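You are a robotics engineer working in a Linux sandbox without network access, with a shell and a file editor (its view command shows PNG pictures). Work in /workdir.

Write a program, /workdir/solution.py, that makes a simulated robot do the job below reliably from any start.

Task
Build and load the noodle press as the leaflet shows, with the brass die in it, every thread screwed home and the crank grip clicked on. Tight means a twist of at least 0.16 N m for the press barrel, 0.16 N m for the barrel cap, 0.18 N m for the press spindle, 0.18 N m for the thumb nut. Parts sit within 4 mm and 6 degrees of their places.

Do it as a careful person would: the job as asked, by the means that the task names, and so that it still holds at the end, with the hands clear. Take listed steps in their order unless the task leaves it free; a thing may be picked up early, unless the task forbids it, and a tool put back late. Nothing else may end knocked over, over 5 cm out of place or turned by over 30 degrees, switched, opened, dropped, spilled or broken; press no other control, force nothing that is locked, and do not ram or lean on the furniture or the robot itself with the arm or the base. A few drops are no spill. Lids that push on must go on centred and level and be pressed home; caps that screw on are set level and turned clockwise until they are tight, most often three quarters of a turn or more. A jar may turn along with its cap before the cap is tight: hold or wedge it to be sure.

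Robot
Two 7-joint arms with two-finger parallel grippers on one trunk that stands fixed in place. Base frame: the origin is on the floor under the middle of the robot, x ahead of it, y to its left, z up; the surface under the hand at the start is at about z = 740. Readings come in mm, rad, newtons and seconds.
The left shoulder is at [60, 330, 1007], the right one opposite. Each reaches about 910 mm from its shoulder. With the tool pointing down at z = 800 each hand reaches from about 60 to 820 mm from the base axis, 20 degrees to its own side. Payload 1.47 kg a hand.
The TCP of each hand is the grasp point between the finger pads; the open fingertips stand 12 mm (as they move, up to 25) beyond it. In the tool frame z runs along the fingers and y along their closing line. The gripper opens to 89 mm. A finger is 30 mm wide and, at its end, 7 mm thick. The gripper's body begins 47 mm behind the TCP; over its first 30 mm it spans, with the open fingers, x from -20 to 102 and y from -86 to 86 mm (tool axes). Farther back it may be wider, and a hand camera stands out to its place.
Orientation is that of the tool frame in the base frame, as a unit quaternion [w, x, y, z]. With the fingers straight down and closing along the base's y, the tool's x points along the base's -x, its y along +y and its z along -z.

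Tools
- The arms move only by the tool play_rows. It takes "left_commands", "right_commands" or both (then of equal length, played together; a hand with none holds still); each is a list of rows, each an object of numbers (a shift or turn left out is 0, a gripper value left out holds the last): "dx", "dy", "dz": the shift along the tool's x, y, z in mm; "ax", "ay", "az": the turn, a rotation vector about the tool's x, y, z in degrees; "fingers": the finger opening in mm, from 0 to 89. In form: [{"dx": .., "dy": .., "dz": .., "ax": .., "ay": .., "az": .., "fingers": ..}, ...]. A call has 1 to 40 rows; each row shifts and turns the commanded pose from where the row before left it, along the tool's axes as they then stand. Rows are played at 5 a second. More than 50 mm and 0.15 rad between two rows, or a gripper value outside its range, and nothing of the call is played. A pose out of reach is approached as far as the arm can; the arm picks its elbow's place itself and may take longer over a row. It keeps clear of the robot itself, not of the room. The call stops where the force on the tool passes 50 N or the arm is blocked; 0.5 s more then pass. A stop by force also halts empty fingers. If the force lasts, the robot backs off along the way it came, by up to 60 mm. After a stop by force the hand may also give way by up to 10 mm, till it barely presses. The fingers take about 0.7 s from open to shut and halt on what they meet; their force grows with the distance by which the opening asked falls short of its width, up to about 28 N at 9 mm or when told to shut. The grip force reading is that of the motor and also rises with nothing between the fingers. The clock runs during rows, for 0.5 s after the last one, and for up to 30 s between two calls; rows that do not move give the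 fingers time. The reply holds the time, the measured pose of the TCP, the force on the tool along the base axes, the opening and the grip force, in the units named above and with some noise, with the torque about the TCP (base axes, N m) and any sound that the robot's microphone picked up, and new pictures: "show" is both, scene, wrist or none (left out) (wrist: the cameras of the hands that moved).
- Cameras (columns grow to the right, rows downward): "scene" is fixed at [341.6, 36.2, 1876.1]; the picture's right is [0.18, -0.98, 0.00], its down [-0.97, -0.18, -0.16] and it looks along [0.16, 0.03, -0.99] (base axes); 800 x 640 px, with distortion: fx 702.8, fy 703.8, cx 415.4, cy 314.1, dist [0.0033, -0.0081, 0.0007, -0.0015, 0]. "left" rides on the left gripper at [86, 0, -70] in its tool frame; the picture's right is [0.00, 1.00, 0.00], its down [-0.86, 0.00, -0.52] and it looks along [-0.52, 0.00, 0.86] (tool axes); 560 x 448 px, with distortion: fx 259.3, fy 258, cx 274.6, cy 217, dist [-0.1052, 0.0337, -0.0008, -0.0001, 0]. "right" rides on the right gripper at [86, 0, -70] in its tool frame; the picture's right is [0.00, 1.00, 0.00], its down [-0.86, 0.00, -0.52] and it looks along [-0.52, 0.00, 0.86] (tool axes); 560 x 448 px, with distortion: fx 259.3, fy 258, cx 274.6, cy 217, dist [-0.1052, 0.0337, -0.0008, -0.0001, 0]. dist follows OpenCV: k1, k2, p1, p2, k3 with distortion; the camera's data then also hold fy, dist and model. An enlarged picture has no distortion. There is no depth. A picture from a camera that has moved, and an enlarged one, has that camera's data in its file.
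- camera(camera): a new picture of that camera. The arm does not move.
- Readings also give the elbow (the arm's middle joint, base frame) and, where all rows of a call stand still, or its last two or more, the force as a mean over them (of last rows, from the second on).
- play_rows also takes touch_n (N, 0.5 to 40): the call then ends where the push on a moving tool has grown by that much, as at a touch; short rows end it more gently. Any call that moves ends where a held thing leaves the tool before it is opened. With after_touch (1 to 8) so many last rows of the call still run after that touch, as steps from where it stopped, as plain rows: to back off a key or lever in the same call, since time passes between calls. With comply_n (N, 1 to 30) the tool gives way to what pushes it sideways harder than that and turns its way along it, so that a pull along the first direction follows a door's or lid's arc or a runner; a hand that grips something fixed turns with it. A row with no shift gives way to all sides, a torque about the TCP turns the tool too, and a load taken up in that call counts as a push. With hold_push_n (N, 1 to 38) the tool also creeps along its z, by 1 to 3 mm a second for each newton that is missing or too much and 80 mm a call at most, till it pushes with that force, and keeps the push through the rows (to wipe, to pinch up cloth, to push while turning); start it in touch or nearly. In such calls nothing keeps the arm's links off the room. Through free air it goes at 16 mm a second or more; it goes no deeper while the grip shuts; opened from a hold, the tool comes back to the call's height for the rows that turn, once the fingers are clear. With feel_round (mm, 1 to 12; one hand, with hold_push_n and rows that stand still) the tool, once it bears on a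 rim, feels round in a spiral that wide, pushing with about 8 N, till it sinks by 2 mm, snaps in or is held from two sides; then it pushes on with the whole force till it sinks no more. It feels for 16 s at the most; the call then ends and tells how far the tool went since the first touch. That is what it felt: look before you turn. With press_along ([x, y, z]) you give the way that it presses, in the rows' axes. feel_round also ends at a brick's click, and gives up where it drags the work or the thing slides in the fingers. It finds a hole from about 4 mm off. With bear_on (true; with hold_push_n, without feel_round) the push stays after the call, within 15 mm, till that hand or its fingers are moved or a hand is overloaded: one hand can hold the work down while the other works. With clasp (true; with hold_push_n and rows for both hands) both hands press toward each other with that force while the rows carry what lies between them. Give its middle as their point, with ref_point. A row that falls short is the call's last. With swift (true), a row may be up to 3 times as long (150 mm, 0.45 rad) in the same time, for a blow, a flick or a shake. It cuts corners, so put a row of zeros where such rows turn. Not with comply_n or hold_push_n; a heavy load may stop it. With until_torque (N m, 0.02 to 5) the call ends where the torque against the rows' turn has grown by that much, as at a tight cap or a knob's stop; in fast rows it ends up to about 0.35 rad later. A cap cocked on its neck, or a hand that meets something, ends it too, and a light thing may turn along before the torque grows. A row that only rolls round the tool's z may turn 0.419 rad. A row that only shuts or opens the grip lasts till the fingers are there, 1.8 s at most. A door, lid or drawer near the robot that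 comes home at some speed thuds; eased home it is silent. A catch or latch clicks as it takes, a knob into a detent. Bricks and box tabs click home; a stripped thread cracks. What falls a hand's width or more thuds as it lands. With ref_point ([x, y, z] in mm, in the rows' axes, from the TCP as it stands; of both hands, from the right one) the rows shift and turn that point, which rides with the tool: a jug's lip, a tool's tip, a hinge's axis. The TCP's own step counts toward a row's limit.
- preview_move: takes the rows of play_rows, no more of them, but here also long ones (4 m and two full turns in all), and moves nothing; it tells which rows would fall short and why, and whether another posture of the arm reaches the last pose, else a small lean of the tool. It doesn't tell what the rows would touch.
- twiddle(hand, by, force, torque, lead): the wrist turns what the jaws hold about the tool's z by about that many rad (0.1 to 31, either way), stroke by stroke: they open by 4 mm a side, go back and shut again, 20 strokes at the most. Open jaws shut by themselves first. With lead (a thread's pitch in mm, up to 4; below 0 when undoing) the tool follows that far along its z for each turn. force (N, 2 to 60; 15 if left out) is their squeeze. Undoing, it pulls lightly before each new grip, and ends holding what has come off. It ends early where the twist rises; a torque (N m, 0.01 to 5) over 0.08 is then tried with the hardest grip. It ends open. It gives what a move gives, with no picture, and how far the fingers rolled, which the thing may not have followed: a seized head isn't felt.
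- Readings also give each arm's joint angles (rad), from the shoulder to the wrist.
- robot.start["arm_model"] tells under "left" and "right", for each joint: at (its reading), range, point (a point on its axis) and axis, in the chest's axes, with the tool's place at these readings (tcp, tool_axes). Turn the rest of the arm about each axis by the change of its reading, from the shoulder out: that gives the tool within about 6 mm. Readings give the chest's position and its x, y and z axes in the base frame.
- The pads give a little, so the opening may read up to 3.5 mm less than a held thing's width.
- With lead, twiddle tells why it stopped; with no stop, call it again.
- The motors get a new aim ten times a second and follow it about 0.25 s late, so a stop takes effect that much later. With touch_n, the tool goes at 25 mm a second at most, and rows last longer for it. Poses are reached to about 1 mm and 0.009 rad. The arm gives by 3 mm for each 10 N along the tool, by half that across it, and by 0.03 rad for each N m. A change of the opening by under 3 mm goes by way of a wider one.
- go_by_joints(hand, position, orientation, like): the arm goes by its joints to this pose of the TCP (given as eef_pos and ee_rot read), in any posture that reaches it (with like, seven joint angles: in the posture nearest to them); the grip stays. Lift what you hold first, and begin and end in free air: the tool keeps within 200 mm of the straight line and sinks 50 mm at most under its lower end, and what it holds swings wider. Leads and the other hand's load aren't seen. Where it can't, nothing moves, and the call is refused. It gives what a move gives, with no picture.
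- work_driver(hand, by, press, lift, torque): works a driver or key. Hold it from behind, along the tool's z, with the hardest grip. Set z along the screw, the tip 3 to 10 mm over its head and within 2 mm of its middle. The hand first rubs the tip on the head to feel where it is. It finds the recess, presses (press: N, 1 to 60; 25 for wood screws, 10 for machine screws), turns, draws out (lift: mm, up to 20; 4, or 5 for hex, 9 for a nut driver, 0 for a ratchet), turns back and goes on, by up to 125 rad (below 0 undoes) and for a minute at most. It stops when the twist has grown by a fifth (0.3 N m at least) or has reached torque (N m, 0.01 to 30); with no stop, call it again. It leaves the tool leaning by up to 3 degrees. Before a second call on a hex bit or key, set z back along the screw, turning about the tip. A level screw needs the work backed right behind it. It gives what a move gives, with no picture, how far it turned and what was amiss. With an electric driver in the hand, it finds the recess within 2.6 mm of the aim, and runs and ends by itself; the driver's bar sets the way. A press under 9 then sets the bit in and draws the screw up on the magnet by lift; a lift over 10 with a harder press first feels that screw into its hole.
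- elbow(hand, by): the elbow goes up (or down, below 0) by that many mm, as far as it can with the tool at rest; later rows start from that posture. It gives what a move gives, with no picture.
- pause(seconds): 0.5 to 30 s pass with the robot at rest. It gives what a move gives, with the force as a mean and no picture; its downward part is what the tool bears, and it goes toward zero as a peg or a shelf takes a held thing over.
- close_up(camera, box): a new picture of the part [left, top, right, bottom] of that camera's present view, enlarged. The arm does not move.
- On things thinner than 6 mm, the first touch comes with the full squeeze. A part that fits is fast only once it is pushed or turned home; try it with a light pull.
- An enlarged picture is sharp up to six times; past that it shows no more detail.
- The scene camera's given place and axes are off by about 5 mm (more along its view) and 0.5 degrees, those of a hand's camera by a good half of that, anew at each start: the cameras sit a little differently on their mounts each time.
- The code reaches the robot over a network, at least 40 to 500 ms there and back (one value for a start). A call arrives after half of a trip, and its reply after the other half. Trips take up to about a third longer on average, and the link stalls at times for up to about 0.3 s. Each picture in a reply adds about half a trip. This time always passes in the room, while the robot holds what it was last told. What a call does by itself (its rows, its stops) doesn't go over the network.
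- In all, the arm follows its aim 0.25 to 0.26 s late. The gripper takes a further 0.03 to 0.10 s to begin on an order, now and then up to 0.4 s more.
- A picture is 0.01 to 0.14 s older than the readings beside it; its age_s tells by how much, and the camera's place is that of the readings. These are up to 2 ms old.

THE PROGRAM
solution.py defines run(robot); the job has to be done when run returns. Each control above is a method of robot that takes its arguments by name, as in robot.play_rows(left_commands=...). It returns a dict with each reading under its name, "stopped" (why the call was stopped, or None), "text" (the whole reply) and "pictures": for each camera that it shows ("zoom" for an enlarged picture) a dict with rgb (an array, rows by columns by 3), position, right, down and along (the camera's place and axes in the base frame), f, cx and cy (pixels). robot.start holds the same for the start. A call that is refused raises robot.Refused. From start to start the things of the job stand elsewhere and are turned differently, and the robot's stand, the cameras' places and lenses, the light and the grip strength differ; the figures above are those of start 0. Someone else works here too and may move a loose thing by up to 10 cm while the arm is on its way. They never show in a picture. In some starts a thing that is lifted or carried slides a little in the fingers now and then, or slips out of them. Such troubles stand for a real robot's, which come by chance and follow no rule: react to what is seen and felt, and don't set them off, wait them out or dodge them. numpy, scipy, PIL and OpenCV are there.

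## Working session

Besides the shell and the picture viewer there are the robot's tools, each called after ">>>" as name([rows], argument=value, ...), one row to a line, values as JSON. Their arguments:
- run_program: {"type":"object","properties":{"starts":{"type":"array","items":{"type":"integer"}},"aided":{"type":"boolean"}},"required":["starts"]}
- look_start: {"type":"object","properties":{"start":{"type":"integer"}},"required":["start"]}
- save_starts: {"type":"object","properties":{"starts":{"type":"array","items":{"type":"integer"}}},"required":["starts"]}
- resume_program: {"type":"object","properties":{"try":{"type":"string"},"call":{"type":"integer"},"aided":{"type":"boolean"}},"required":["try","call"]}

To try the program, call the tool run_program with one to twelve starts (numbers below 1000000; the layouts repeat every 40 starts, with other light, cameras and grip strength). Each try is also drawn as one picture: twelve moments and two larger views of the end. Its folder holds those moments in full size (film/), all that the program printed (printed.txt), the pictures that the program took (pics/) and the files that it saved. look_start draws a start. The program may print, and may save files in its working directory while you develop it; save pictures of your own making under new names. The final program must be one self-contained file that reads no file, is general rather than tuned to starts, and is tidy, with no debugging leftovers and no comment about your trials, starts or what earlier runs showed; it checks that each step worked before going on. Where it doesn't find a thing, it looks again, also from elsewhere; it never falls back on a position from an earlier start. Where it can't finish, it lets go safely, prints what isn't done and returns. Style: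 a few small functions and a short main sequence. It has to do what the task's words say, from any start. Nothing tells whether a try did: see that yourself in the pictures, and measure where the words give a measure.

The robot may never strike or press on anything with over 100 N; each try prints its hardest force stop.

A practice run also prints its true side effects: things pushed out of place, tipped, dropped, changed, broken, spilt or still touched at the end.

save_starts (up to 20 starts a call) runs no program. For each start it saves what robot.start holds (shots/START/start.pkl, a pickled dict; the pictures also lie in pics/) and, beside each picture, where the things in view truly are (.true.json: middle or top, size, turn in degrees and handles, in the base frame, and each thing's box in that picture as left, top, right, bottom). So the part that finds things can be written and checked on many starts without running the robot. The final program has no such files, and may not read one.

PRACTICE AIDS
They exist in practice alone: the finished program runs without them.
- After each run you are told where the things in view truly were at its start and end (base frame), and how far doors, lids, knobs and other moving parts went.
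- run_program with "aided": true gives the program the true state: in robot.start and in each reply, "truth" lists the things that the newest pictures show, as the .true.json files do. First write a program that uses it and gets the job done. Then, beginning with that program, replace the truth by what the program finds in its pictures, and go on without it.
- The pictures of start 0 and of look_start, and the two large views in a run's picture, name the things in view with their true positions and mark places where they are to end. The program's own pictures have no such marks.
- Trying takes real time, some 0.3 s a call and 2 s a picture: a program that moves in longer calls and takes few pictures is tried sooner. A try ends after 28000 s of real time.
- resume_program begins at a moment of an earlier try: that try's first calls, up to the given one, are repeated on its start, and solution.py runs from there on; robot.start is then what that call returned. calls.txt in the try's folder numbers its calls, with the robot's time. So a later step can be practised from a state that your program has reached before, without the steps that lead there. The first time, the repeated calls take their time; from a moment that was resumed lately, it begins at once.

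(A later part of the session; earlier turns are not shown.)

>>> run_program(starts=[41,43,57,45,46,44,48,49,51,53,56,58], aided=true)

```text
start 41: the program ran to its end; ended at 1592 s after 506 calls; force stops 0; side effects: none; picture: runs/031_start41/film.png
truly, at the start (base frame, mm): catch bowl middle [371.0, 175.0, 763.0], turned -103.0 degrees; fine die middle [653.0, 138.0, 747.0], turned -89.0 degrees; slotted die middle [549.0, 338.0, 747.0], turned -172.0 degrees; coarse die middle [619.0, 251.0, 747.0], turned 90.0 degrees; rice dough middle [377.0, -244.0, 769.0], turned 168.0 degrees; press piston middle [803.0, -287.0, 755.0], turned 12.0 degrees; press crank middle [643.0, -295.0, 759.0], turned 87.0 degrees; press barrel middle [377.0, -43.0, 792.0], turned 158.0 degrees; barrel cap middle [375.0, -374.0, 754.0], turned -113.0 degrees; press spindle middle [661.0, -65.0, 799.0], turned -101.0 degrees; thumb nut middle [733.0, -177.0, 747.0], turned 70.0 degrees; crank grip middle [644.0, -148.0, 791.0], turned -101.0 degrees; dough saucer middle [490.0, -280.0, 747.0], turned -90.0 degrees; spindle rack middle [652.0, -109.0, 761.0], turned -101.0 degrees
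truly, at the end (base frame, mm): catch bowl middle [371.0, 175.0, 763.0], turned -103.0 degrees; fine die middle [515.0, -50.0, 852.0], turned -121.0 degrees; slotted die middle [549.0, 338.0, 747.0], turned -172.0 degrees; coarse die middle [619.0, 251.0, 747.0], turned 90.0 degrees; rice dough middle [330.0, -222.0, 769.0], turned 168.0 degrees; press piston middle [803.0, -287.0, 755.0], turned 12.0 degrees; press crank middle [538.0, -74.0, 1048.0], turned -47.0 degrees; press barrel middle [515.0, -50.0, 898.0], turned -37.0 degrees; barrel cap middle [515.0, -50.0, 952.0], turned -67.0 degrees; press spindle middle [515.0, -50.0, 1002.0], turned -45.0 degrees; thumb nut middle [515.0, -50.0, 1048.0], turned 96.0 degrees; crank grip middle [644.0, -148.0, 791.0], turned -101.0 degrees; spindle rack middle [652.0, -109.0, 761.0], turned -101.0 degrees; dough saucer middle [490.0, -280.0, 747.0], turned -90.0 degrees
ran t1591 r2103 events 0 BAD crank[22 10  1]t0 (1) crank yaw -47.0

start 43: the program ran to its end; ended at 1682 s after 548 calls; force stops 0; side effects: none; picture: runs/031_start43/film.png
truly, at the start (base frame, mm): catch bowl middle [413.0, 246.0, 763.0], turned 161.0 degrees; fine die middle [640.0, -2.0, 747.0], turned -60.0 degrees; slotted die middle [542.0, 298.0, 747.0], turned 37.0 degrees; coarse die middle [537.0, 147.0, 747.0], turned -52.0 degrees; rice dough middle [379.0, -95.0, 769.0], turned -126.0 degrees; press piston middle [324.0, -363.0, 755.0], turned 97.0 degrees; press crank middle [801.0, -360.0, 759.0], turned -50.0 degrees; press barrel middle [358.0, 94.0, 792.0], turned -3.0 degrees; barrel cap middle [678.0, -507.0, 754.0], turned 107.0 degrees; press spindle middle [667.0, -172.0, 799.0], turned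 -111.0 degrees; thumb nut middle [740.0, -144.0, 747.0], turned 171.0 degrees; crank grip middle [636.0, -251.0, 791.0], turned -111.0 degrees; dough saucer middle [490.0, -330.0, 747.0], turned -90.0 degrees; spindle rack middle [651.0, -214.0, 761.0], turned -111.0 degrees
truly, at the end (base frame, mm): catch bowl middle [413.0, 246.0, 763.0], turned 161.0 degrees; fine die middle [514.0, -99.0, 852.0], turned -60.0 degrees; slotted die middle [542.0, 298.0, 747.0], turned 37.0 degrees; coarse die middle [537.0, 147.0, 747.0], turned -52.0 degrees; rice dough middle [379.0, -95.0, 769.0], turned -126.0 degrees; press piston middle [324.0, -363.0, 755.0], turned 97.0 degrees; press crank middle [538.0, -124.0, 1048.0], turned -46.0 degrees; press barrel middle [515.0, -100.0, 898.0], turned 146.0 degrees; barrel cap middle [515.0, -100.0, 952.0], turned 152.0 degrees; press spindle middle [515.0, -100.0, 1002.0], turned -44.0 degrees; thumb nut middle [515.0, -100.0, 1048.0], turned 134.0 degrees; crank grip middle [636.0, -251.0, 791.0], turned -111.0 degrees; spindle rack middle [651.0, -214.0, 761.0], turned -111.0 degrees; dough saucer middle [490.0, -330.0, 747.0], turned -90.0 degrees
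ran t1682 r2356 events 0 BAD crank[24 10  1]t0 (1) crank yaw -46.0

start 57: the program ran to its end; ended at 1639 s after 568 calls; force stops 0; side effects: none; picture: runs/031_start57/film.png
truly, at the start (base frame, mm): catch bowl middle [595.0, 289.0, 763.0], turned 92.0 degrees; fine die middle [715.0, 25.0, 747.0], turned 5.0 degrees; slotted die middle [562.0, 477.0, 747.0], turned -131.0 degrees; coarse die middle [754.0, 297.0, 747.0], turned 9.0 degrees; rice dough middle [624.0, 73.0, 769.0], turned 9.0 degrees; press piston middle [770.0, -217.0, 755.0], turned 135.0 degrees; press crank middle [613.0, -271.0, 759.0], turned -79.0 degrees; press barrel middle [332.0, 55.0, 792.0], turned 151.0 degrees; barrel cap middle [352.0, -54.0, 754.0], turned -167.0 degrees; press spindle middle [618.0, -33.0, 799.0], turned -84.0 degrees; thumb nut middle [819.0, -100.0, 747.0], turned 63.0 degrees; crank grip middle [627.0, -118.0, 791.0], turned -84.0 degrees; dough saucer middle [490.0, -180.0, 747.0], turned -90.0 degrees; spindle rack middle [623.0, -78.0, 761.0], turned -84.0 degrees
truly, at the end (base frame, mm): catch bowl middle [595.0, 289.0, 763.0], turned 92.0 degrees; slotted die middle [562.0, 477.0, 747.0], turned -131.0 degrees; coarse die middle [754.0, 297.0, 747.0], turned 9.0 degrees; rice dough middle [624.0, 73.0, 769.0], turned 9.0 degrees; press piston middle [770.0, -217.0, 755.0], turned 135.0 degrees; press crank middle [538.0, 25.0, 1048.0], turned -48.0 degrees; press barrel middle [515.0, 50.0, 898.0], turned -14.0 degrees; barrel cap middle [515.0, 50.0, 952.0], turned -166.0 degrees; press spindle middle [515.0, 50.0, 1002.0], turned -30.0 degrees; thumb nut middle [515.0, 50.0, 1048.0], turned 102.0 degrees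; spindle rack middle [623.0, -78.0, 761.0], turned -84.0 degrees; dough saucer middle [490.0, -180.0, 747.0], turned -90.0 degrees
ran t1639 r2176 events 0 BAD crank[23 10  1]t0 (1) crank yaw -48.0

start 45: the program ran to its end; ended at 809 s after 280 calls; force stops 0; side effects: none; picture: runs/031_start45/film.png
truly, at the start (base frame, mm): catch bowl middle [517.0, 178.0, 763.0], turned 106.0 degrees; fine die middle [681.0, 73.0, 747.0], turned -98.0 degrees; slotted die middle [502.0, 291.0, 747.0], turned 89.0 degrees; coarse die middle [639.0, 162.0, 747.0], turned -145.0 degrees; rice dough middle [325.0, -332.0, 769.0], turned -43.0 degrees; press piston middle [461.0, -440.0, 755.0], turned -90.0 degrees; press crank middle [673.0, -35.0, 759.0], turned 158.0 degrees; press barrel middle [574.0, 391.0, 792.0], turned -173.0 degrees; barrel cap middle [594.0, -284.0, 754.0], turned -101.0 degrees; press spindle middle [701.0, -121.0, 799.0], turned -82.0 degrees; thumb nut middle [795.0, -48.0, 747.0], turned -10.0 degrees; crank grip middle [712.0, -205.0, 791.0], turned -82.0 degrees; dough saucer middle [490.0, -280.0, 747.0], turned -90.0 degrees
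truly, at the end (base frame, mm): catch bowl middle [517.0, 178.0, 763.0], turned 106.0 degrees; slotted die middle [502.0, 291.0, 747.0], turned 89.0 degrees; coarse die middle [639.0, 162.0, 747.0], turned -145.0 degrees; rice dough middle [325.0, -332.0, 769.0], turned -43.0 degrees; press piston middle [461.0, -440.0, 755.0], turned -90.0 degrees; press barrel middle [515.0, -50.0, 898.0], turned -39.0 degrees; barrel cap middle [515.0, -50.0, 952.0], turned -71.0 degrees; press spindle middle [515.0, -50.0, 1001.0], turned 30.0 degrees; crank grip middle [712.0, -205.0, 791.0], turned -82.0 degrees
ran t807 r1292 events 0 GOOD crank yaw 158.0

start 46: the program ran to its end; ended at 766 s after 293 calls; force stops 0; side effects: none; picture: runs/031_start46/film.png
truly, at the start (base frame, mm): catch bowl middle [353.0, -5.0, 763.0], turned -77.0 degrees; fine die middle [443.0, 244.0, 747.0], turned 149.0 degrees; slotted die middle [617.0, 225.0, 747.0], turned 73.0 degrees; coarse die middle [645.0, 114.0, 747.0], turned -126.0 degrees; rice dough middle [306.0, -166.0, 769.0], turned 113.0 degrees; press piston middle [638.0, -400.0, 755.0], turned -3.0 degrees; press crank middle [532.0, -476.0, 759.0], turned 92.0 degrees; press barrel middle [665.0, -143.0, 792.0], turned -14.0 degrees; barrel cap middle [785.0, -121.0, 754.0], turned -104.0 degrees; press spindle middle [620.0, -240.0, 799.0], turned -66.0 degrees; thumb nut middle [819.0, -284.0, 747.0], turned 18.0 degrees; crank grip middle [655.0, -318.0, 791.0], turned -66.0 degrees; dough saucer middle [490.0, -330.0, 747.0], turned -90.0 degrees; spindle rack middle [638.0, -281.0, 761.0], turned -66.0 degrees
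truly, at the end (base frame, mm): catch bowl middle [353.0, -5.0, 763.0], turned -77.0 degrees; slotted die middle [617.0, 225.0, 747.0], turned 73.0 degrees; coarse die middle [645.0, 114.0, 747.0], turned -126.0 degrees; rice dough middle [306.0, -166.0, 769.0], turned 113.0 degrees; press piston middle [638.0, -400.0, 755.0], turned -3.0 degrees; press crank middle [532.0, -476.0, 759.0], turned 92.0 degrees; barrel cap middle [515.0, -100.0, 952.0], turned -88.0 degrees; press spindle middle [515.0, -100.0, 1001.0], turned -88.0 degrees; thumb nut middle [819.0, -284.0, 747.0], turned 18.0 degrees; crank grip middle [655.0, -318.0, 791.0], turned -66.0 degrees
ran t765 r1246 events 1 GOOD crank yaw 92.0

start 44: the program ran to its end; ended at 760 s after 258 calls; force stops 0; side effects: none; picture: runs/031_start44/film.png
truly, at the start (base frame, mm): catch bowl middle [388.0, 207.0, 763.0], turned -14.0 degrees; fine die middle [682.0, 288.0, 747.0], turned -52.0 degrees; slotted die middle [544.0, 390.0, 747.0], turned 78.0 degrees; coarse die middle [595.0, 233.0, 747.0], turned -98.0 degrees; rice dough middle [676.0, 102.0, 769.0], turned 151.0 degrees; press piston middle [643.0, -258.0, 755.0], turned -128.0 degrees; press crank middle [365.0, -352.0, 759.0], turned -76.0 degrees; press barrel middle [559.0, 484.0, 792.0], turned 15.0 degrees; barrel cap middle [563.0, -417.0, 754.0], turned -16.0 degrees; press spindle middle [720.0, -6.0, 799.0], turned -110.0 degrees; thumb nut middle [581.0, -178.0, 747.0], turned 156.0 degrees; crank grip middle [691.0, -86.0, 791.0], turned -110.0 degrees; dough saucer middle [490.0, -180.0, 747.0], turned -90.0 degrees
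truly, at the end (base frame, mm): catch bowl middle [388.0, 207.0, 763.0], turned -14.0 degrees; fine die middle [682.0, 288.0, 747.0], turned -52.0 degrees; slotted die middle [544.0, 390.0, 747.0], turned 78.0 degrees; coarse die middle [595.0, 233.0, 747.0], turned -98.0 degrees; rice dough middle [676.0, 102.0, 769.0], turned 151.0 degrees; press piston middle [643.0, -258.0, 755.0], turned -128.0 degrees; press crank middle [365.0, -352.0, 759.0], turned -76.0 degrees; press barrel middle [279.0, -119.0, 792.0], turned 151.0 degrees; barrel cap middle [563.0, -417.0, 754.0], turned -16.0 degrees; press spindle middle [720.0, -6.0, 799.0], turned -110.0 degrees; thumb nut middle [359.0, 556.0, 747.0], turned 67.0 degrees; crank grip middle [691.0, -86.0, 791.0], turned -110.0 degrees; dough saucer middle [490.0, -180.0, 747.0], turned -90.0 degrees
ran t758 r1535 events 2 BAD die[ 30 226 -15]t0 die[ 81 299 -15]t0 bowl[-126  158  -20]t0 (12) crank yaw -76.0

start 48: the program ran to its end; ended at 1037 s after 380 calls; force stops 0; side effects: none; picture: runs/031_start48/film.png
truly, at the start (base frame, mm): catch bowl middle [400.0, 144.0, 763.0], turned 37.0 degrees; fine die middle [637.0, -37.0, 747.0], turned -84.0 degrees; slotted die middle [616.0, 75.0, 747.0], turned -135.0 degrees; coarse die middle [619.0, 244.0, 747.0], turned 27.0 degrees; rice dough middle [640.0, -354.0, 769.0], turned 173.0 degrees; press piston middle [490.0, -427.0, 755.0], turned 84.0 degrees; press crank middle [380.0, -147.0, 759.0], turned 150.0 degrees; press barrel middle [734.0, 149.0, 792.0], turned -10.0 degrees; barrel cap middle [723.0, -11.0, 754.0], turned 175.0 degrees; press spindle middle [654.0, -117.0, 799.0], turned -85.0 degrees; thumb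 nut middle [598.0, -469.0, 747.0], turned -28.0 degrees; crank grip middle [661.0, -202.0, 791.0], turned -85.0 degrees; dough saucer middle [490.0, -280.0, 747.0], turned -90.0 degrees; spindle rack middle [658.0, -162.0, 761.0], turned -85.0 degrees
truly, at the end (base frame, mm): catch bowl middle [400.0, 144.0, 763.0], turned 37.0 degrees; fine die middle [637.0, -37.0, 747.0], turned -84.0 degrees; slotted die middle [616.0, 75.0, 747.0], turned -135.0 degrees; coarse die middle [619.0, 244.0, 747.0], turned 27.0 degrees; rice dough middle [400.0, -293.0, 769.0], turned -43.0 degrees; press piston middle [465.0, 423.0, 755.0], turned 122.0 degrees; press crank middle [279.0, 269.0, 759.0], turned -44.0 degrees; press barrel middle [734.0, 149.0, 792.0], turned -10.0 degrees; barrel cap middle [723.0, -11.0, 754.0], turned 175.0 degrees; press spindle middle [654.0, -117.0, 799.0], turned -85.0 degrees; thumb nut middle [598.0, -469.0, 747.0], turned -28.0 degrees; crank grip middle [661.0, -202.0, 791.0], turned -85.0 degrees
ran t1036 r1895 events 2 BAD die[102  11 -15]t0 die[105 410 -15]t0 bowl[-114  195  -20]t0 (12) crank yaw -44.0

start 49: the program ran to its end; ended at 1399 s after 451 calls; force stops 0; side effects: none; picture: runs/031_start49/film.png
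truly, at the start (base frame, mm): catch bowl middle [562.0, 488.0, 763.0], turned -138.0 degrees; fine die middle [734.0, 225.0, 747.0], turned -80.0 degrees; slotted die middle [286.0, 152.0, 747.0], turned 107.0 degrees; coarse die middle [679.0, 360.0, 747.0], turned 119.0 degrees; rice dough middle [852.0, -254.0, 769.0], turned 130.0 degrees; press piston middle [289.0, -59.0, 755.0], turned -1.0 degrees; press crank middle [689.0, -10.0, 759.0], turned 144.0 degrees; press barrel middle [511.0, 298.0, 792.0], turned -11.0 degrees; barrel cap middle [582.0, -344.0, 754.0], turned 59.0 degrees; press spindle middle [615.0, -142.0, 799.0], turned -82.0 degrees; thumb nut middle [783.0, -163.0, 747.0], turned 55.0 degrees; crank grip middle [626.0, -227.0, 791.0], turned -82.0 degrees; dough saucer middle [490.0, -230.0, 747.0], turned -90.0 degrees; spindle rack middle [621.0, -187.0, 761.0], turned -82.0 degrees
truly, at the end (base frame, mm): catch bowl middle [562.0, 488.0, 763.0], turned -138.0 degrees; fine die middle [734.0, 225.0, 747.0], turned -80.0 degrees; slotted die middle [286.0, 152.0, 747.0], turned 107.0 degrees; coarse die middle [679.0, 360.0, 747.0], turned 119.0 degrees; rice dough middle [852.0, -254.0, 769.0], turned 130.0 degrees; press piston middle [289.0, -59.0, 755.0], turned -1.0 degrees; press crank middle [383.0, 423.0, 759.0], turned 93.0 degrees; press barrel middle [516.0, 387.0, 792.0], turned -84.0 degrees; barrel cap middle [388.0, 230.0, 754.0], turned 10.0 degrees; press spindle middle [615.0, -143.0, 799.0], turned -82.0 degrees; thumb nut middle [783.0, -163.0, 747.0], turned 55.0 degrees; crank grip middle [371.0, -180.0, 761.0], turned -8.0 degrees
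ran t1399 r2377 events 1 BAD die[-230   37  -15]t0 die[163 475 -15]t0 bowl[ 46 488 -20]t0 (12) crank yaw 93.0

start 51: the program ran to its end; ended at 1460 s after 426 calls; force stops 0; side effects: none; picture: runs/031_start51/film.png
truly, at the start (base frame, mm): catch bowl middle [548.0, 215.0, 763.0], turned -89.0 degrees; fine die middle [736.0, 93.0, 747.0], turned 179.0 degrees; slotted die middle [767.0, 172.0, 747.0], turned -178.0 degrees; coarse die middle [665.0, 408.0, 747.0], turned -149.0 degrees; rice dough middle [447.0, 34.0, 769.0], turned -146.0 degrees; press piston middle [477.0, -359.0, 755.0], turned 29.0 degrees; press crank middle [324.0, -142.0, 759.0], turned -126.0 degrees; press barrel middle [477.0, 376.0, 792.0], turned -98.0 degrees; barrel cap middle [673.0, -194.0, 754.0], turned 180.0 degrees; press spindle middle [702.0, -1.0, 799.0], turned -61.0 degrees; thumb nut middle [857.0, -152.0, 747.0], turned 125.0 degrees; crank grip middle [743.0, -75.0, 791.0], turned -61.0 degrees; dough saucer middle [540.0, -230.0, 747.0], turned -90.0 degrees
truly, at the end (base frame, mm): 
ran t1459 r2367 events 0 BAD die[201  58 -15]t0 die[100 524 -15]t0 bowl[-18 216 -20]t0 (12) crank yaw -126.0

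start 53: the program ran to its end; ended at 785 s after 285 calls; force stops 0; side effects: none; picture: runs/031_start53/film.png
truly, at the start (base frame, mm): catch bowl middle [526.0, 176.0, 763.0], turned -95.0 degrees; fine die middle [635.0, -11.0, 747.0], turned 67.0 degrees; slotted die middle [382.0, 13.0, 747.0], turned -98.0 degrees; coarse die middle [334.0, 154.0, 747.0], turned -94.0 degrees; rice dough middle [438.0, -500.0, 769.0], turned -141.0 degrees; press piston middle [671.0, -346.0, 755.0], turned -60.0 degrees; press crank middle [753.0, -145.0, 759.0], turned 176.0 degrees; press barrel middle [666.0, 169.0, 792.0], turned 142.0 degrees; barrel cap middle [409.0, -113.0, 754.0], turned 139.0 degrees; press spindle middle [658.0, -128.0, 799.0], turned -109.0 degrees; thumb nut middle [543.0, -392.0, 747.0], turned -52.0 degrees; crank grip middle [631.0, -208.0, 791.0], turned -109.0 degrees; dough saucer middle [490.0, -280.0, 747.0], turned -90.0 degrees; spindle rack middle [644.0, -170.0, 761.0], turned -109.0 degrees
truly, at the end (base frame, mm): catch bowl middle [526.0, 176.0, 763.0], turned -95.0 degrees; fine die middle [635.0, -11.0, 747.0], turned 67.0 degrees; slotted die middle [382.0, 13.0, 747.0], turned -98.0 degrees; coarse die middle [334.0, 154.0, 747.0], turned -94.0 degrees; rice dough middle [438.0, -500.0, 769.0], turned -141.0 degrees; press piston middle [671.0, -346.0, 755.0], turned -60.0 degrees; press crank middle [753.0, -145.0, 759.0], turned 176.0 degrees; press barrel middle [666.0, 169.0, 792.0], turned 142.0 degrees; barrel cap middle [409.0, -113.0, 754.0], turned 139.0 degrees; press spindle middle [658.0, -128.0, 799.0], turned -109.0 degrees; thumb nut middle [543.0, -392.0, 747.0], turned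 -52.0 degrees; crank grip middle [631.0, -208.0, 791.0], turned -109.0 degrees; spindle rack middle [644.0, -170.0, 761.0], turned -109.0 degrees; dough saucer middle [490.0, -280.0, 747.0], turned -90.0 degrees; leaflet middle [865.0, 132.0, 873.0], turned -95.0 degrees
Trouble('the right camera did not see the stand well') t783 r1407 events 6 BAD die[-133  -52  -15]t0 die[-180  319  -15]t0 bowl[ 12 226 -20]t0 (12) crank yaw 176.0

start 56: the program ran to its end; ended at 658 s after 203 calls; force stops 0; side effects: none; picture: runs/031_start56/film.png
truly, at the start (base frame, mm): catch bowl middle [388.0, 137.0, 763.0], turned -19.0 degrees; fine die middle [611.0, 86.0, 747.0], turned -175.0 degrees; slotted die middle [615.0, 407.0, 747.0], turned 76.0 degrees; coarse die middle [450.0, 255.0, 747.0], turned -15.0 degrees; rice dough middle [689.0, 10.0, 769.0], turned -1.0 degrees; press piston middle [648.0, -258.0, 755.0], turned -49.0 degrees; press crank middle [762.0, -294.0, 759.0], turned 13.0 degrees; press barrel middle [793.0, -46.0, 792.0], turned 105.0 degrees; barrel cap middle [361.0, -56.0, 754.0], turned 176.0 degrees; press spindle middle [666.0, -61.0, 799.0], turned -88.0 degrees; thumb nut middle [762.0, -177.0, 747.0], turned 49.0 degrees; crank grip middle [669.0, -146.0, 791.0], turned -88.0 degrees; dough saucer middle [490.0, -230.0, 747.0], turned -90.0 degrees; spindle rack middle [667.0, -106.0, 761.0], turned -88.0 degrees
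truly, at the end (base frame, mm): catch bowl middle [388.0, 137.0, 763.0], turned -19.0 degrees; fine die middle [611.0, 86.0, 747.0], turned -175.0 degrees; slotted die middle [615.0, 407.0, 747.0], turned 76.0 degrees; coarse die middle [450.0, 255.0, 747.0], turned -15.0 degrees; rice dough middle [689.0, 10.0, 769.0], turned -1.0 degrees; press piston middle [648.0, -258.0, 755.0], turned -49.0 degrees; press crank middle [468.0, 401.0, 759.0], turned -126.0 degrees; press barrel middle [203.0, -274.0, 770.0], turned 180.0 degrees; barrel cap middle [361.0, -56.0, 754.0], turned 176.0 degrees; press spindle middle [666.0, -61.0, 799.0], turned -88.0 degrees; thumb nut middle [762.0, -177.0, 747.0], turned 49.0 degrees; crank grip middle [669.0, -146.0, 791.0], turned -88.0 degrees; dough saucer middle [490.0, -230.0, 747.0], turned -90.0 degrees; spindle rack middle [667.0, -106.0, 761.0], turned -88.0 degrees
ran t649 r1422 events 1 BAD die[100 291 -15]t0 die[-65 369 -15]t0 bowl[-127  136  -20]t0 (12) crank yaw -126.0

start 58: the program ran to its end; ended at 653 s after 274 calls; force stops 0; side effects: none; picture: runs/031_start58/film.png
truly, at the start (base frame, mm): catch bowl middle [405.0, 115.0, 763.0], turned 120.0 degrees; fine die middle [686.0, 65.0, 747.0], turned -70.0 degrees; slotted die middle [728.0, 290.0, 747.0], turned -103.0 degrees; coarse die middle [603.0, 198.0, 747.0], turned -33.0 degrees; rice dough middle [647.0, -303.0, 769.0], turned 119.0 degrees; press piston middle [396.0, -302.0, 755.0], turned -169.0 degrees; press crank middle [883.0, -289.0, 759.0], turned 114.0 degrees; press barrel middle [787.0, 114.0, 792.0], turned 56.0 degrees; barrel cap middle [534.0, -497.0, 754.0], turned -93.0 degrees; press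 spindle middle [699.0, -122.0, 799.0], turned -92.0 degrees; thumb nut middle [712.0, -9.0, 747.0], turned 37.0 degrees; crank grip middle [696.0, -207.0, 791.0], turned -92.0 degrees; dough saucer middle [540.0, -280.0, 747.0], turned -90.0 degrees; spindle rack middle [698.0, -167.0, 761.0], turned -92.0 degrees
truly, at the end (base frame, mm): catch bowl middle [408.0, 94.0, 763.0], turned 119.0 degrees; fine die middle [686.0, 65.0, 747.0], turned -70.0 degrees; slotted die middle [728.0, 290.0, 747.0], turned -103.0 degrees; coarse die middle [603.0, 198.0, 747.0], turned -33.0 degrees; rice dough middle [647.0, -303.0, 769.0], turned 119.0 degrees; press piston middle [475.0, -377.0, 755.0], turned 100.0 degrees; press crank middle [883.0, -289.0, 759.0], turned 114.0 degrees; press barrel middle [787.0, 114.0, 792.0], turned 56.0 degrees; barrel cap middle [362.0, -208.0, 754.0], turned -126.0 degrees; press spindle middle [699.0, -122.0, 799.0], turned -92.0 degrees; thumb nut middle [393.0, 164.0, 747.0], turned -11.0 degrees; crank grip middle [490.0, 212.0, 761.0], turned 122.0 degrees
ran t653 r1301 events 0 BAD die[163 225 -15]t0 die[ 38 363 -15]t0 bowl[-157  144  -20]t0 (12) crank yaw 114.0
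```

```bash
cd /workdir; for t in 41 43 57; do echo == $t; grep -E "^YAW|^tight" runs/031_start$t/trace.txt | sed -E 's/ z\[[^]]*\]//g; s/T\[[^]]*\] //g; s/turned //; s/YAW //; s/spindle /s/; s/ tilt0$//' | tr '\n' '|'; echo; done
```

```text
== 41
start 0.0 yaw-90 tilt8 syaw-89|run 30.0 yaw-92 tilt4 syaw-89|trued 30.0 yaw-91 tilt4 syaw-89|grasped 30.0 yaw-91 tilt4 syaw-89|step 32.0 yaw-91 tilt3 syaw-89|step 34.0 yaw-91 tilt2 syaw-89|step 36.5 yaw-92 tilt1 syaw-89|trued 36.5 yaw-91 tilt1 syaw-89|grasped 36.5 yaw-91 tilt1 syaw-89|tight True|END 38.6 yaw-91 tilt0 syaw-89|undone 30.6 yaw6 tilt0 syaw8|again 37.5 yaw-23 tilt0 syaw-21|trued 37.5 yaw-23 tilt0 syaw-21|grasped 37.5 yaw-23 tilt0 syaw-21|tight True|END 38.9 yaw-91 tilt0 syaw-89|undone 30.9 yaw5 tilt0 syaw7|again 36.7 yaw33 tilt0 syaw35|trued 36.7 yaw33 tilt0 syaw35|grasped 36.7 yaw34 tilt0 syaw36|tight True|END 38.9 yaw-91 tilt0 syaw-89|undone 30.9 yaw7 tilt0 syaw9|again 38.0 yaw-46 tilt0 syaw-44|trued 38.0 yaw-46 tilt0 syaw-44|grasped 38.0 yaw-46 tilt0 syaw-44|tight True|END 38.8 yaw-91 tilt0 syaw-89|undone 30.8 yaw7 tilt0 syaw9|again 37.6 yaw-23 tilt0 syaw-21|trued 37.6 yaw-23 tilt0 syaw-21|grasped 37.6 yaw-23 tilt0 syaw-21|tight True|END 39.6 yaw-91 tilt0 syaw-89|undone 31.6 yaw7 tilt0 syaw9|again 37.4 yaw35 tilt0 syaw36|trued 37.4 yaw35 tilt0 syaw36|grasped 37.4 yaw35 tilt0 syaw37|tight True|END 39.4 yaw-91 tilt0 syaw-89|undone 31.4 yaw6 tilt0 syaw8|again 38.6 yaw-47 tilt0 syaw-45|
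== 43
start 0.0 yaw-93 tilt8 syaw-89|run 30.0 yaw-103 tilt4 syaw-89|trued 30.0 yaw-91 tilt4 syaw-89|grasped 30.0 yaw-91 tilt4 syaw-89|step 32.0 yaw-93 tilt3 syaw-89|step 34.0 yaw-94 tilt2 syaw-89|step 36.5 yaw-94 tilt1 syaw-89|trued 36.5 yaw-91 tilt1 syaw-89|grasped 36.5 yaw-91 tilt1 syaw-89|tight True|END 38.0 yaw-91 tilt0 syaw-89|undone 30.0 yaw7 tilt0 syaw10|again 36.8 yaw-23 tilt0 syaw-20|trued 36.8 yaw-23 tilt0 syaw-20|grasped 36.8 yaw-23 tilt0 syaw-20|tight True|END 38.7 yaw-91 tilt0 syaw-89|undone 30.7 yaw7 tilt0 syaw9|again 36.5 yaw35 tilt0 syaw37|trued 36.5 yaw35 tilt0 syaw37|grasped 36.5 yaw35 tilt0 syaw37|tight True|END 38.6 yaw-91 tilt0 syaw-88|undone 30.6 yaw7 tilt0 syaw9|again 37.8 yaw-46 tilt0 syaw-43|trued 37.8 yaw-46 tilt0 syaw-43|grasped 37.8 yaw-46 tilt0 syaw-43|tight True|END 38.7 yaw-91 tilt0 syaw-89|undone 30.8 yaw7 tilt0 syaw9|again 37.6 yaw-23 tilt0 syaw-21|trued 37.6 yaw-23 tilt0 syaw-21|grasped 37.6 yaw-23 tilt0 syaw-21|tight True|END 39.5 yaw-91 tilt0 syaw-89|undone 31.6 yaw7 tilt0 syaw10|again 37.3 yaw35 tilt0 syaw37|trued 37.3 yaw35 tilt0 syaw37|grasped 37.3 yaw35 tilt0 syaw37|tight True|END 39.3 yaw-91 tilt0 syaw-88|undone 31.3 yaw7 tilt0 syaw9|again 38.5 yaw-46 tilt0 syaw-44|
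== 57
start 0.0 yaw-89 tilt13 syaw-74|run 30.0 yaw-93 tilt4 syaw-74|trued 30.0 yaw-92 tilt4 syaw-74|grasped 30.0 yaw-92 tilt4 syaw-74|step 32.0 yaw-92 tilt3 syaw-74|step 34.0 yaw-93 tilt2 syaw-74|step 36.5 yaw-94 tilt1 syaw-74|trued 36.5 yaw-92 tilt1 syaw-74|grasped 36.5 yaw-92 tilt1 syaw-74|tight True|END 38.3 yaw-92 tilt0 syaw-74|undone 30.3 yaw6 tilt0 syaw23|again 37.1 yaw-24 tilt0 syaw-7|trued 37.1 yaw-24 tilt0 syaw-7|grasped 37.1 yaw-27 tilt0 syaw-9|tight True|END 39.9 yaw-92 tilt0 syaw-74|undone 31.9 yaw5 tilt0 syaw23|again 37.7 yaw33 tilt0 syaw50|trued 37.7 yaw33 tilt0 syaw50|grasped 37.7 yaw33 tilt0 syaw50|tight True|END 39.9 yaw-92 tilt0 syaw-74|undone 31.9 yaw6 tilt0 syaw23|again 39.1 yaw-46 tilt0 syaw-29|trued 39.1 yaw-46 tilt0 syaw-29|grasped 39.1 yaw-46 tilt0 syaw-29|tight True|END 41.9 yaw-92 tilt0 syaw-74|undone 33.9 yaw4 tilt0 syaw22|again 40.7 yaw-26 tilt0 syaw-8|trued 40.7 yaw-26 tilt0 syaw-8|grasped 40.7 yaw-25 tilt0 syaw-7|tight True|END 43.5 yaw-92 tilt0 syaw-74|undone 35.5 yaw6 tilt0 syaw23|again 41.3 yaw34 tilt0 syaw51|trued 41.3 yaw34 tilt0 syaw51|grasped 41.3 yaw34 tilt0 syaw51|tight True|END 43.3 yaw-92 tilt0 syaw-74|undone 35.3 yaw5 tilt0 syaw23|again 42.5 yaw-48 tilt0 syaw-30|
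```

```bash
cd /workdir; for t in 45 46 44 48 49 51 53 56 58; do echo == $t; grep -E "^DROPPED|^LIES|^RESULT|^!!|locate#|Error|^  took|^set_down" runs/031_start$t/trace.txt | cut -c1-190 | grep -v "^  took" | grep -v "^set_down"; done
```

```text
== 45
DROPPED press spindle slant 30.0 [378. 210. 740.]
 locate#37 t604 press spindle q0.43 from[378. 169. 753.] mid[379.4 171.7 750.7] slant82 (22s) T[379, 172, 752] yaw-2 tilt83 z[730, 774]
LIES T[379, 172, 752] yaw-2 tilt83 z[730, 774]
RESULT T[515, -50, 1001] yaw30 tilt0 z[948, 1055]
== 46
DROPPED press spindle slant 30.0 [350. 150. 740.]
 locate#31 t491 press spindle q0.43 from[311. 125. 753.] mid[306.4 127.4 750.9] slant83 (27s) T[307, 128, 752] yaw-59 tilt83 z[730, 773]
LIES T[307, 128, 752] yaw-59 tilt83 z[730, 773]
!! the press spindle slipped out of the fingers
 locate#38 t583 press spindle q0.43 from[321.  94. 753.] mid[316.8  95.9 751.1] slant82 (29s) T[318, 96, 752] yaw132 tilt83 z[727, 776]
RESULT T[515, -100, 1001] yaw-88 tilt0 z[948, 1055]
== 44
DROPPED press barrel slant 60.0 [ 381. -150.  740.]
 locate#19 t220 press barrel q0.58 from[ 343. -135.  771.] mid[ 344.7 -142.7  771.7] slant95 (24s) T[345, -142, 772] yaw-171 tilt95 z[731, 812]
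LIES press barrel T[345, -142, 772] yaw-171 tilt95 z[731, 812] thinks [ 345. -143.  772.] 95.0
!! the press barrel is not where it was
 locate#26 t347 press barrel q0.56 from[ 343. -134.  771.] mid[ 344.3 -142.4  769.4] slant95 (42s) T[345, -142, 772] yaw-171 tilt95 z[731, 812]
 locate#32 t486 press barrel q0.55 from[ 277. -118.  793.] mid[ 278.6 -119.6  792.1] slant0 (26s) T[279, -119, 792] yaw151 tilt0 z[740, 845]
RESULT press barrel T[279, -119, 792] yaw151 tilt0 z[740, 845] thinks [ 279. -120.  793.] 0.0
DROPPED thumb nut slant 47.0 [358. 420. 740.]
 locate#39 t616 thumb nut q0.00 from[676. 304. 767.] mid[676.3 303.7 767. ] slant90 (16s) T[359, 556, 747] yaw67 tilt180 z[740, 755]
 locate#43 t649 thumb nut q0.00 from[358. 557. 748.] mid[357.8 557.4 747.6] slant180 (18s) T[359, 556, 747] yaw67 tilt180 z[740, 755]
 locate#47 t687 thumb nut q0.31 from[710. -16. 823.] mid[721.7  -5.7 818.2] slant3 (8s) T[359, 556, 747] yaw67 tilt180 z[740, 755]
!! the thumb nut is nowhere to be seen
RESULT FAILED thumb nut the thumb nut is nowhere to be seen T[359, 556, 747] yaw67 tilt180 z[740, 755]
== 48
DROPPED rice dough slant 75.0 [596. 330. 740.]
 locate#19 t199 rice dough q0.71 from[570. 330. 762.] mid[575.4 327.1 762.5] slant90 (31s) T[575, 327, 762] yaw99 tilt90 z[738, 787]
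LIES rice dough T[575, 327, 762] yaw99 tilt90 z[738, 787] thinks [575. 327. 763.] 90.0
 locate#25 t313 rice dough q0.60 from[ 309. -244.  769.] mid[ 309.5 -241.4  768.8] slant179 (29s) T[310, -241, 769] yaw-41 tilt180 z[740, 798]
RESULT rice dough T[310, -241, 769] yaw-41 tilt180 z[740, 798] thinks [ 310. -241.  769.] 0.0
!! the right arm was stopped: out of reach
 locate#32 t472 press crank q0.58 from[274. 270. 760.] mid[279.4 269.1 760.1] slant1 (33s) T[380, -147, 759] yaw150 tilt0 z[740, 779]
DROPPED press crank slant 62.0 [ 352. -390.  740.]
 locate#39 t606 press crank q0.52 from[ 360. -298.  750.] mid[ 359.1 -296.6  751. ] slant91 (16s) T[380, -147, 759] yaw150 tilt0 z[740, 779]
LIES press crank T[380, -147, 759] yaw150 tilt0 z[740, 779] thinks [ 359. -297.  751.] 91.0
!! the fingers met something beside the press crank
 locate#46 t701 press crank q0.54 from[ 375. -348.  750.] mid[ 374.8 -347.4  750.9] slant91 (18s) T[380, -147, 759] yaw150 tilt0 z[740, 779]
 locate#52 t803 press crank q0.60 from[274. 268. 760.] mid[279.  268.5 759.7] slant1 (10s) T[380, -147, 759] yaw150 tilt0 z[740, 779]
RESULT press crank T[380, -147, 759] yaw150 tilt0 z[740, 779] thinks [279. 268. 760.] 0.0
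DROPPED press piston slant 47.0 [444. 420. 740.]
 locate#59 t904 press piston q0.73 from[460. 426. 756.] mid[465.1 422.8 756.8] slant0 (8s) T[490, -427, 755] yaw84 tilt0 z[740, 771]
LIES press piston T[490, -427, 755] yaw84 tilt0 z[740, 771] thinks [465. 423. 756.] 0.0
RESULT press piston T[490, -427, 755] yaw84 tilt0 z[740, 771] thinks [465. 423. 756.] 0.0
DROPPED rice dough slant 45.0 [ 394. -270.  740.]
 locate#66 t1018 rice dough q0.59 from[ 398. -297.  769.] mid[ 399.1 -293.6  768.8] slant179 (7s) T[400, -293, 769] yaw-43 tilt180 z[740, 798]
LIES rice dough T[400, -293, 769] yaw-43 tilt180 z[740, 798] thinks [ 399. -294.  769.] 0.0
RESULT rice dough T[400, -293, 769] yaw-43 tilt180 z[740, 798] thinks [ 399. -294.  769.] 0.0
== 49
DROPPED crank grip slant 60.0 [391. 240. 740.]
 locate#19 t190 crank grip q0.59 from[384. 234. 751.] mid[385.  234.3 751.8] slant87 (11s) T[385, 234, 751] yaw-44 tilt87 z[738, 764]
LIES crank grip T[385, 234, 751] yaw-44 tilt87 z[738, 764] thinks [385. 234. 752.] 87.0
 locate#25 t293 crank grip q0.49 from[ 371. -182.  761.] mid[ 371.3 -180.4  760.9] slant0 (10s) T[371, -180, 761] yaw-8 tilt0 z[740, 782]
RESULT crank grip T[371, -180, 761] yaw-8 tilt0 z[740, 782] thinks [ 371. -180.  761.] 0.0
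DROPPED barrel cap slant 62.0 [ 351. -330.  740.]
 locate#38 t529 barrel cap q0.70 from[ 261. -371.  754.] mid[ 258.6 -374.5  755.1] slant179 (31s) T[258, -374, 754] yaw-30 tilt180 z[740, 768]
LIES barrel cap T[258, -374, 754] yaw-30 tilt180 z[740, 768] thinks [ 259. -375.  755.] 179.0
 locate#44 t659 barrel cap q0.67 from[387. 230. 754.] mid[387.4 230.1 754. ] slant0 (23s) T[388, 230, 754] yaw10 tilt0 z[740, 768]
RESULT barrel cap T[388, 230, 754] yaw10 tilt0 z[740, 768] thinks [387. 230. 754.] 0.0
!! the left arm was stopped: out of reach
 locate#57 t913 press barrel q0.52 from[ 279. -269.  793.] mid[ 280.  -267.5  792.3] slant0 (10s) T[279, -267, 792] yaw-86 tilt0 z[740, 845]
DROPPED press barrel slant 60.0 [517. 390. 740.]
 locate#70 t1155 press barrel q0.51 from[506. 378. 793.] mid[515.7 386.8 792.3] slant0 (11s) T[516, 387, 792] yaw-84 tilt0 z[740, 845]
LIES press barrel T[516, 387, 792] yaw-84 tilt0 z[740, 845] thinks [516. 387. 793.] 0.0
RESULT press barrel T[516, 387, 792] yaw-84 tilt0 z[740, 845] thinks [516. 387. 793.] 0.0
DROPPED press crank slant 45.0 [378. 390. 740.]
 locate#83 t1384 press crank q0.54 from[381. 423. 760.] mid[382.5 423.1 759.9] slant3 (12s) T[383, 423, 759] yaw93 tilt0 z[740, 779]
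LIES press crank T[383, 423, 759] yaw93 tilt0 z[740, 779] thinks [383. 423. 760.] 0.0
RESULT press crank T[383, 423, 759] yaw93 tilt0 z[740, 779] thinks [383. 423. 760.] 0.0
== 51
DROPPED press piston slant 62.0 [399. 180. 740.]
 locate#31 t477 press piston q0.72 from[401. 169. 756.] mid[396.6 180.5 756.4] slant0 (9s) T[396, 180, 755] yaw30 tilt0 z[740, 771]
LIES press piston T[396, 180, 755] yaw30 tilt0 z[740, 771] thinks [397. 180. 756.] 0.0
RESULT press piston T[396, 180, 755] yaw30 tilt0 z[740, 771] thinks [397. 180. 756.] 0.0
DROPPED crank grip slant 15.0 [ 382. -270.  740.]
 locate#45 t717 crank grip q0.59 from[ 406. -307.  751.] mid[ 407.9 -310.2  751.6] slant87 (6s) T[407, -310, 751] yaw-146 tilt87 z[738, 764]
LIES crank grip T[407, -310, 751] yaw-146 tilt87 z[738, 764] thinks [ 408. -310.  752.] 87.0
 locate#53 t840 crank grip q0.53 from[ 414. -170.  751.] mid[ 405.3 -179.4  761. ] slant1 (6s) T[405, -179, 761] yaw-5 tilt0 z[740, 782]
RESULT crank grip T[405, -179, 761] yaw-5 tilt0 z[740, 782] thinks [ 405. -179.  761.] 0.0
DROPPED rice dough slant 60.0 [ 419. -360.  740.]
 locate#66 t1104 rice dough q0.00 from[755. 154. 770.] mid[754.6 153.5 770.5] slant90 (7s) T[418, -326, 762] yaw179 tilt90 z[736, 789]
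 locate#70 t1143 rice dough q0.73 from[ 418. -328.  762.] mid[ 418.7 -326.2  762.1] slant90 (7s) T[418, -326, 762] yaw179 tilt90 z[736, 789]
LIES rice dough T[418, -326, 762] yaw179 tilt90 z[736, 789] thinks [ 419. -326.  762.] 90.0
RESULT rice dough T[344, -269, 769] yaw113 tilt180 z[740, 798] thinks [ 345. -270.  769.] 0.0
DROPPED fine die slant 77.0 [406. 270. 740.]
 locate#85 t1444 fine die q0.70 from[408. 298. 747.] mid[405.3 304.9 746.5] slant2 (9s) T[736, 93, 747] yaw179 tilt0 z[740, 754]
LIES fine die T[736, 93, 747] yaw179 tilt0 z[740, 754] thinks [405. 305. 747.] 0.0
RESULT fine die T[736, 93, 747] yaw179 tilt0 z[740, 754] thinks [405. 305. 747.] 0.0
== 53
!! the right camera did not see the stand well
!! the right camera did not see the stand well
!! the right camera did not see the stand well
!! the right camera did not see the stand well
!! the right camera did not see the stand well
!! the right camera did not see the stand well
== 56
DROPPED press crank slant 62.0 [336. 270. 740.]
 locate#19 t191 press crank q0.56 from[468. 403. 760.] mid[467.8 401.5 760.2] slant0 (28s) T[468, 401, 759] yaw-126 tilt0 z[740, 779]
LIES press crank T[468, 401, 759] yaw-126 tilt0 z[740, 779] thinks [468. 401. 760.] 0.0
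RESULT press crank T[468, 401, 759] yaw-126 tilt0 z[740, 779] thinks [468. 401. 760.] 0.0
DROPPED press barrel slant 0.0 [ 289. -180.  740.]
 locate#26 t313 press barrel q0.50 from[ 226. -226.  793.] mid[ 203.5 -273.5  770.3] slant97 (38s) T[203, -274, 770] yaw180 tilt97 z[725, 815]
 locate#29 t362 press barrel q0.00 from[351. -43. 809.] mid[350.7 -42.9 808.6] slant180 (13s) T[203, -274, 770] yaw180 tilt97 z[725, 815]
 locate#35 t465 press barrel q0.00 from[447. 264. 805.] mid[446.7 264.3 804.5] slant0 (24s) T[203, -274, 770] yaw180 tilt97 z[725, 815]
 locate#40 t564 press barrel q0.00 from[401.  -7. 793.] mid[401.   -7.  792.5] slant0 (24s) T[203, -274, 770] yaw180 tilt97 z[725, 815]
 locate#43 t595 press barrel q0.00 from[376. -74. 787.] mid[375.5 -74.1 787.3] slant95 (10s) T[203, -274, 770] yaw180 tilt97 z[725, 815]
 locate#47 t649 press barrel q0.00 from[400. -84. 793.] mid[399.7 -83.6 792.5] slant0 (14s) T[203, -274, 770] yaw180 tilt97 z[725, 815]
!! the press barrel is nowhere to be seen
RESULT FAILED press barrel the press barrel is nowhere to be seen T[203, -274, 770] yaw180 tilt97 z[725, 815]
== 58
DROPPED thumb nut slant 47.0 [396. 270. 740.]
 locate#19 t196 thumb nut q0.45 from[393. 164. 748.] mid[392.4 162.8 747.7] slant0 (15s) T[393, 164, 747] yaw-11 tilt0 z[740, 755]
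LIES thumb nut T[393, 164, 747] yaw-11 tilt0 z[740, 755] thinks [392. 163. 748.] 0.0
RESULT thumb nut T[393, 164, 747] yaw-11 tilt0 z[740, 755] thinks [392. 163. 748.] 0.0
DROPPED press piston slant 62.0 [ 473. -330.  740.]
 locate#26 t296 press piston q0.75 from[ 476. -378.  756.] mid[ 475.7 -376.7  756.6] slant0 (25s) T[475, -377, 755] yaw100 tilt0 z[740, 771]
LIES press piston T[475, -377, 755] yaw100 tilt0 z[740, 771] thinks [ 476. -377.  756.] 0.0
RESULT press piston T[475, -377, 755] yaw100 tilt0 z[740, 771] thinks [ 476. -377.  756.] 0.0
DROPPED barrel cap slant 45.0 [ 395. -240.  740.]
 locate#33 t412 barrel cap q0.68 from[ 362. -210.  754.] mid[ 362.8 -208.6  753.7] slant0 (29s) T[362, -208, 754] yaw-126 tilt0 z[740, 768]
LIES barrel cap T[362, -208, 754] yaw-126 tilt0 z[740, 768] thinks [ 363. -209.  754.] 0.0
RESULT barrel cap T[362, -208, 754] yaw-126 tilt0 z[740, 768] thinks [ 363. -209.  754.] 0.0
DROPPED crank grip slant 45.0 [394. 270. 740.]
 locate#40 t527 crank grip q0.52 from[380. 271. 751.] mid[379.3 272.7 751.5] slant88 (23s) T[380, 274, 751] yaw-38 tilt88 z[734, 768]
LIES crank grip T[380, 274, 751] yaw-38 tilt88 z[734, 768] thinks [379. 273. 751.] 88.0
 locate#46 t639 crank grip q0.49 from[491. 211. 761.] mid[489.1 211.5 761.5] slant1 (17s) T[490, 212, 761] yaw122 tilt0 z[740, 782]
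RESULT crank grip T[490, 212, 761] yaw122 tilt0 z[740, 782] thinks [489. 211. 761.] 0.0
```

```bash
cd /workdir; cut -c1-200 runs/031_start53/trace.txt | head -20; ls runs/031_start53/pics | head -40 | tr '\n' ' '; cat dev/logs.py; cat dev/mont.py
```

```text
/workdir/runs/031_start53
calibrated left [514.5 -50.6 760. ] saucer says [515. -50.] offset [-7.6  7.2  0. ]
!! the right camera did not see the stand well
Trying again, because the right camera did not see the stand well.
recover t110 r237 #45
calibrated left [514.4 -50.5 760. ] saucer says [515. -50.] offset [-8.2  7.3  0. ]
!! the right camera did not see the stand well
Trying again, because the right camera did not see the stand well.
recover t241 r490 #93
calibrated left [514.4 -50.5 760. ] saucer says [515. -50.] offset [-7.3  7.5  0. ]
!! the right camera did not see the stand well
Trying again, because the right camera did not see the stand well.
recover t377 r718 #141
calibrated left [514.4 -50.5 760. ] saucer says [515. -50.] offset [-7.9  7.7  0. ]
!! the right camera did not see the stand well
Trying again, because the right camera did not see the stand well.
recover t511 r959 #189
calibrated left [514.4 -50.4 760. ] saucer says [515. -50.] offset [-8.4  7.9  0. ]
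!! the right camera did not see the stand well
Trying again, because the right camera did not see the stand well.
000_left.json 000_left.png 000_right.json 000_right.png 000_scene.json 000_scene.png 009_scene.json 009_scene.png 015_left.json 015_left.png 018_left.json 018_left.png 022_left.json 022_left.png 027_left.json 027_left.png 032_left.json 032_left.png 041_right.json 041_right.png 044_right.json 044_right.png 050_right.json 050_right.png 053_right.json 053_right.png 058_right.json 058_right.png 063_scene.json 063_scene.png 073_scene.json 073_scene.png 078_left.json 078_left.png 082_left.json 082_left.png 085_left.json 085_left.png 090_left.json 090_left.png from core import *
import pickle,glob
from mont import mont
np.set_printoptions(precision=2,suppress=True,linewidth=200)
def load(tag):
    d=pickle.load(open(glob.glob(f'/workdir/runs/{tag}/log.pkl')[0],'rb'))
    for l in d['views']: l['v']=View(l['picture'],l['mount'],l['screen'],l['table'])
    return d['views'],d['extra']
def draw(v,shapes,z=1,im=None,col=(255,0,255)):
    if im is None:
        im=v.picture['rgb'].copy(); im[v.covered]//=2
        im=cv2.resize(im,None,fx=z,fy=z,interpolation=cv2.INTER_CUBIC)
    for sh in shapes:
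        p,n,*_=v.edges(sh)
        for u in (v.pixels(p)+.5)*z-.5: cv2.circle(im,tuple(np.int32(u*16)),10,col,-1,cv2.LINE_AA,4)
    return im
import sys,pickle,numpy as np,cv2
def mont(ims,cols=2,size=None,out='/tmp/m.png'):
    size=size or (ims[0].shape[1],ims[0].shape[0])
    rows=(len(ims)+cols-1)//cols
    m=np.zeros((rows*size[1],cols*size[0],3),np.uint8)
    for j,im in enumerate(ims):
        m[(j//cols)*size[1]:(j//cols+1)*size[1],(j%cols)*size[0]:(j%cols+1)*size[0]]=cv2.resize(np.ascontiguousarray(im),size,interpolation=cv2.INTER_AREA)
    cv2.imwrite(out,m[...,::-1])
```

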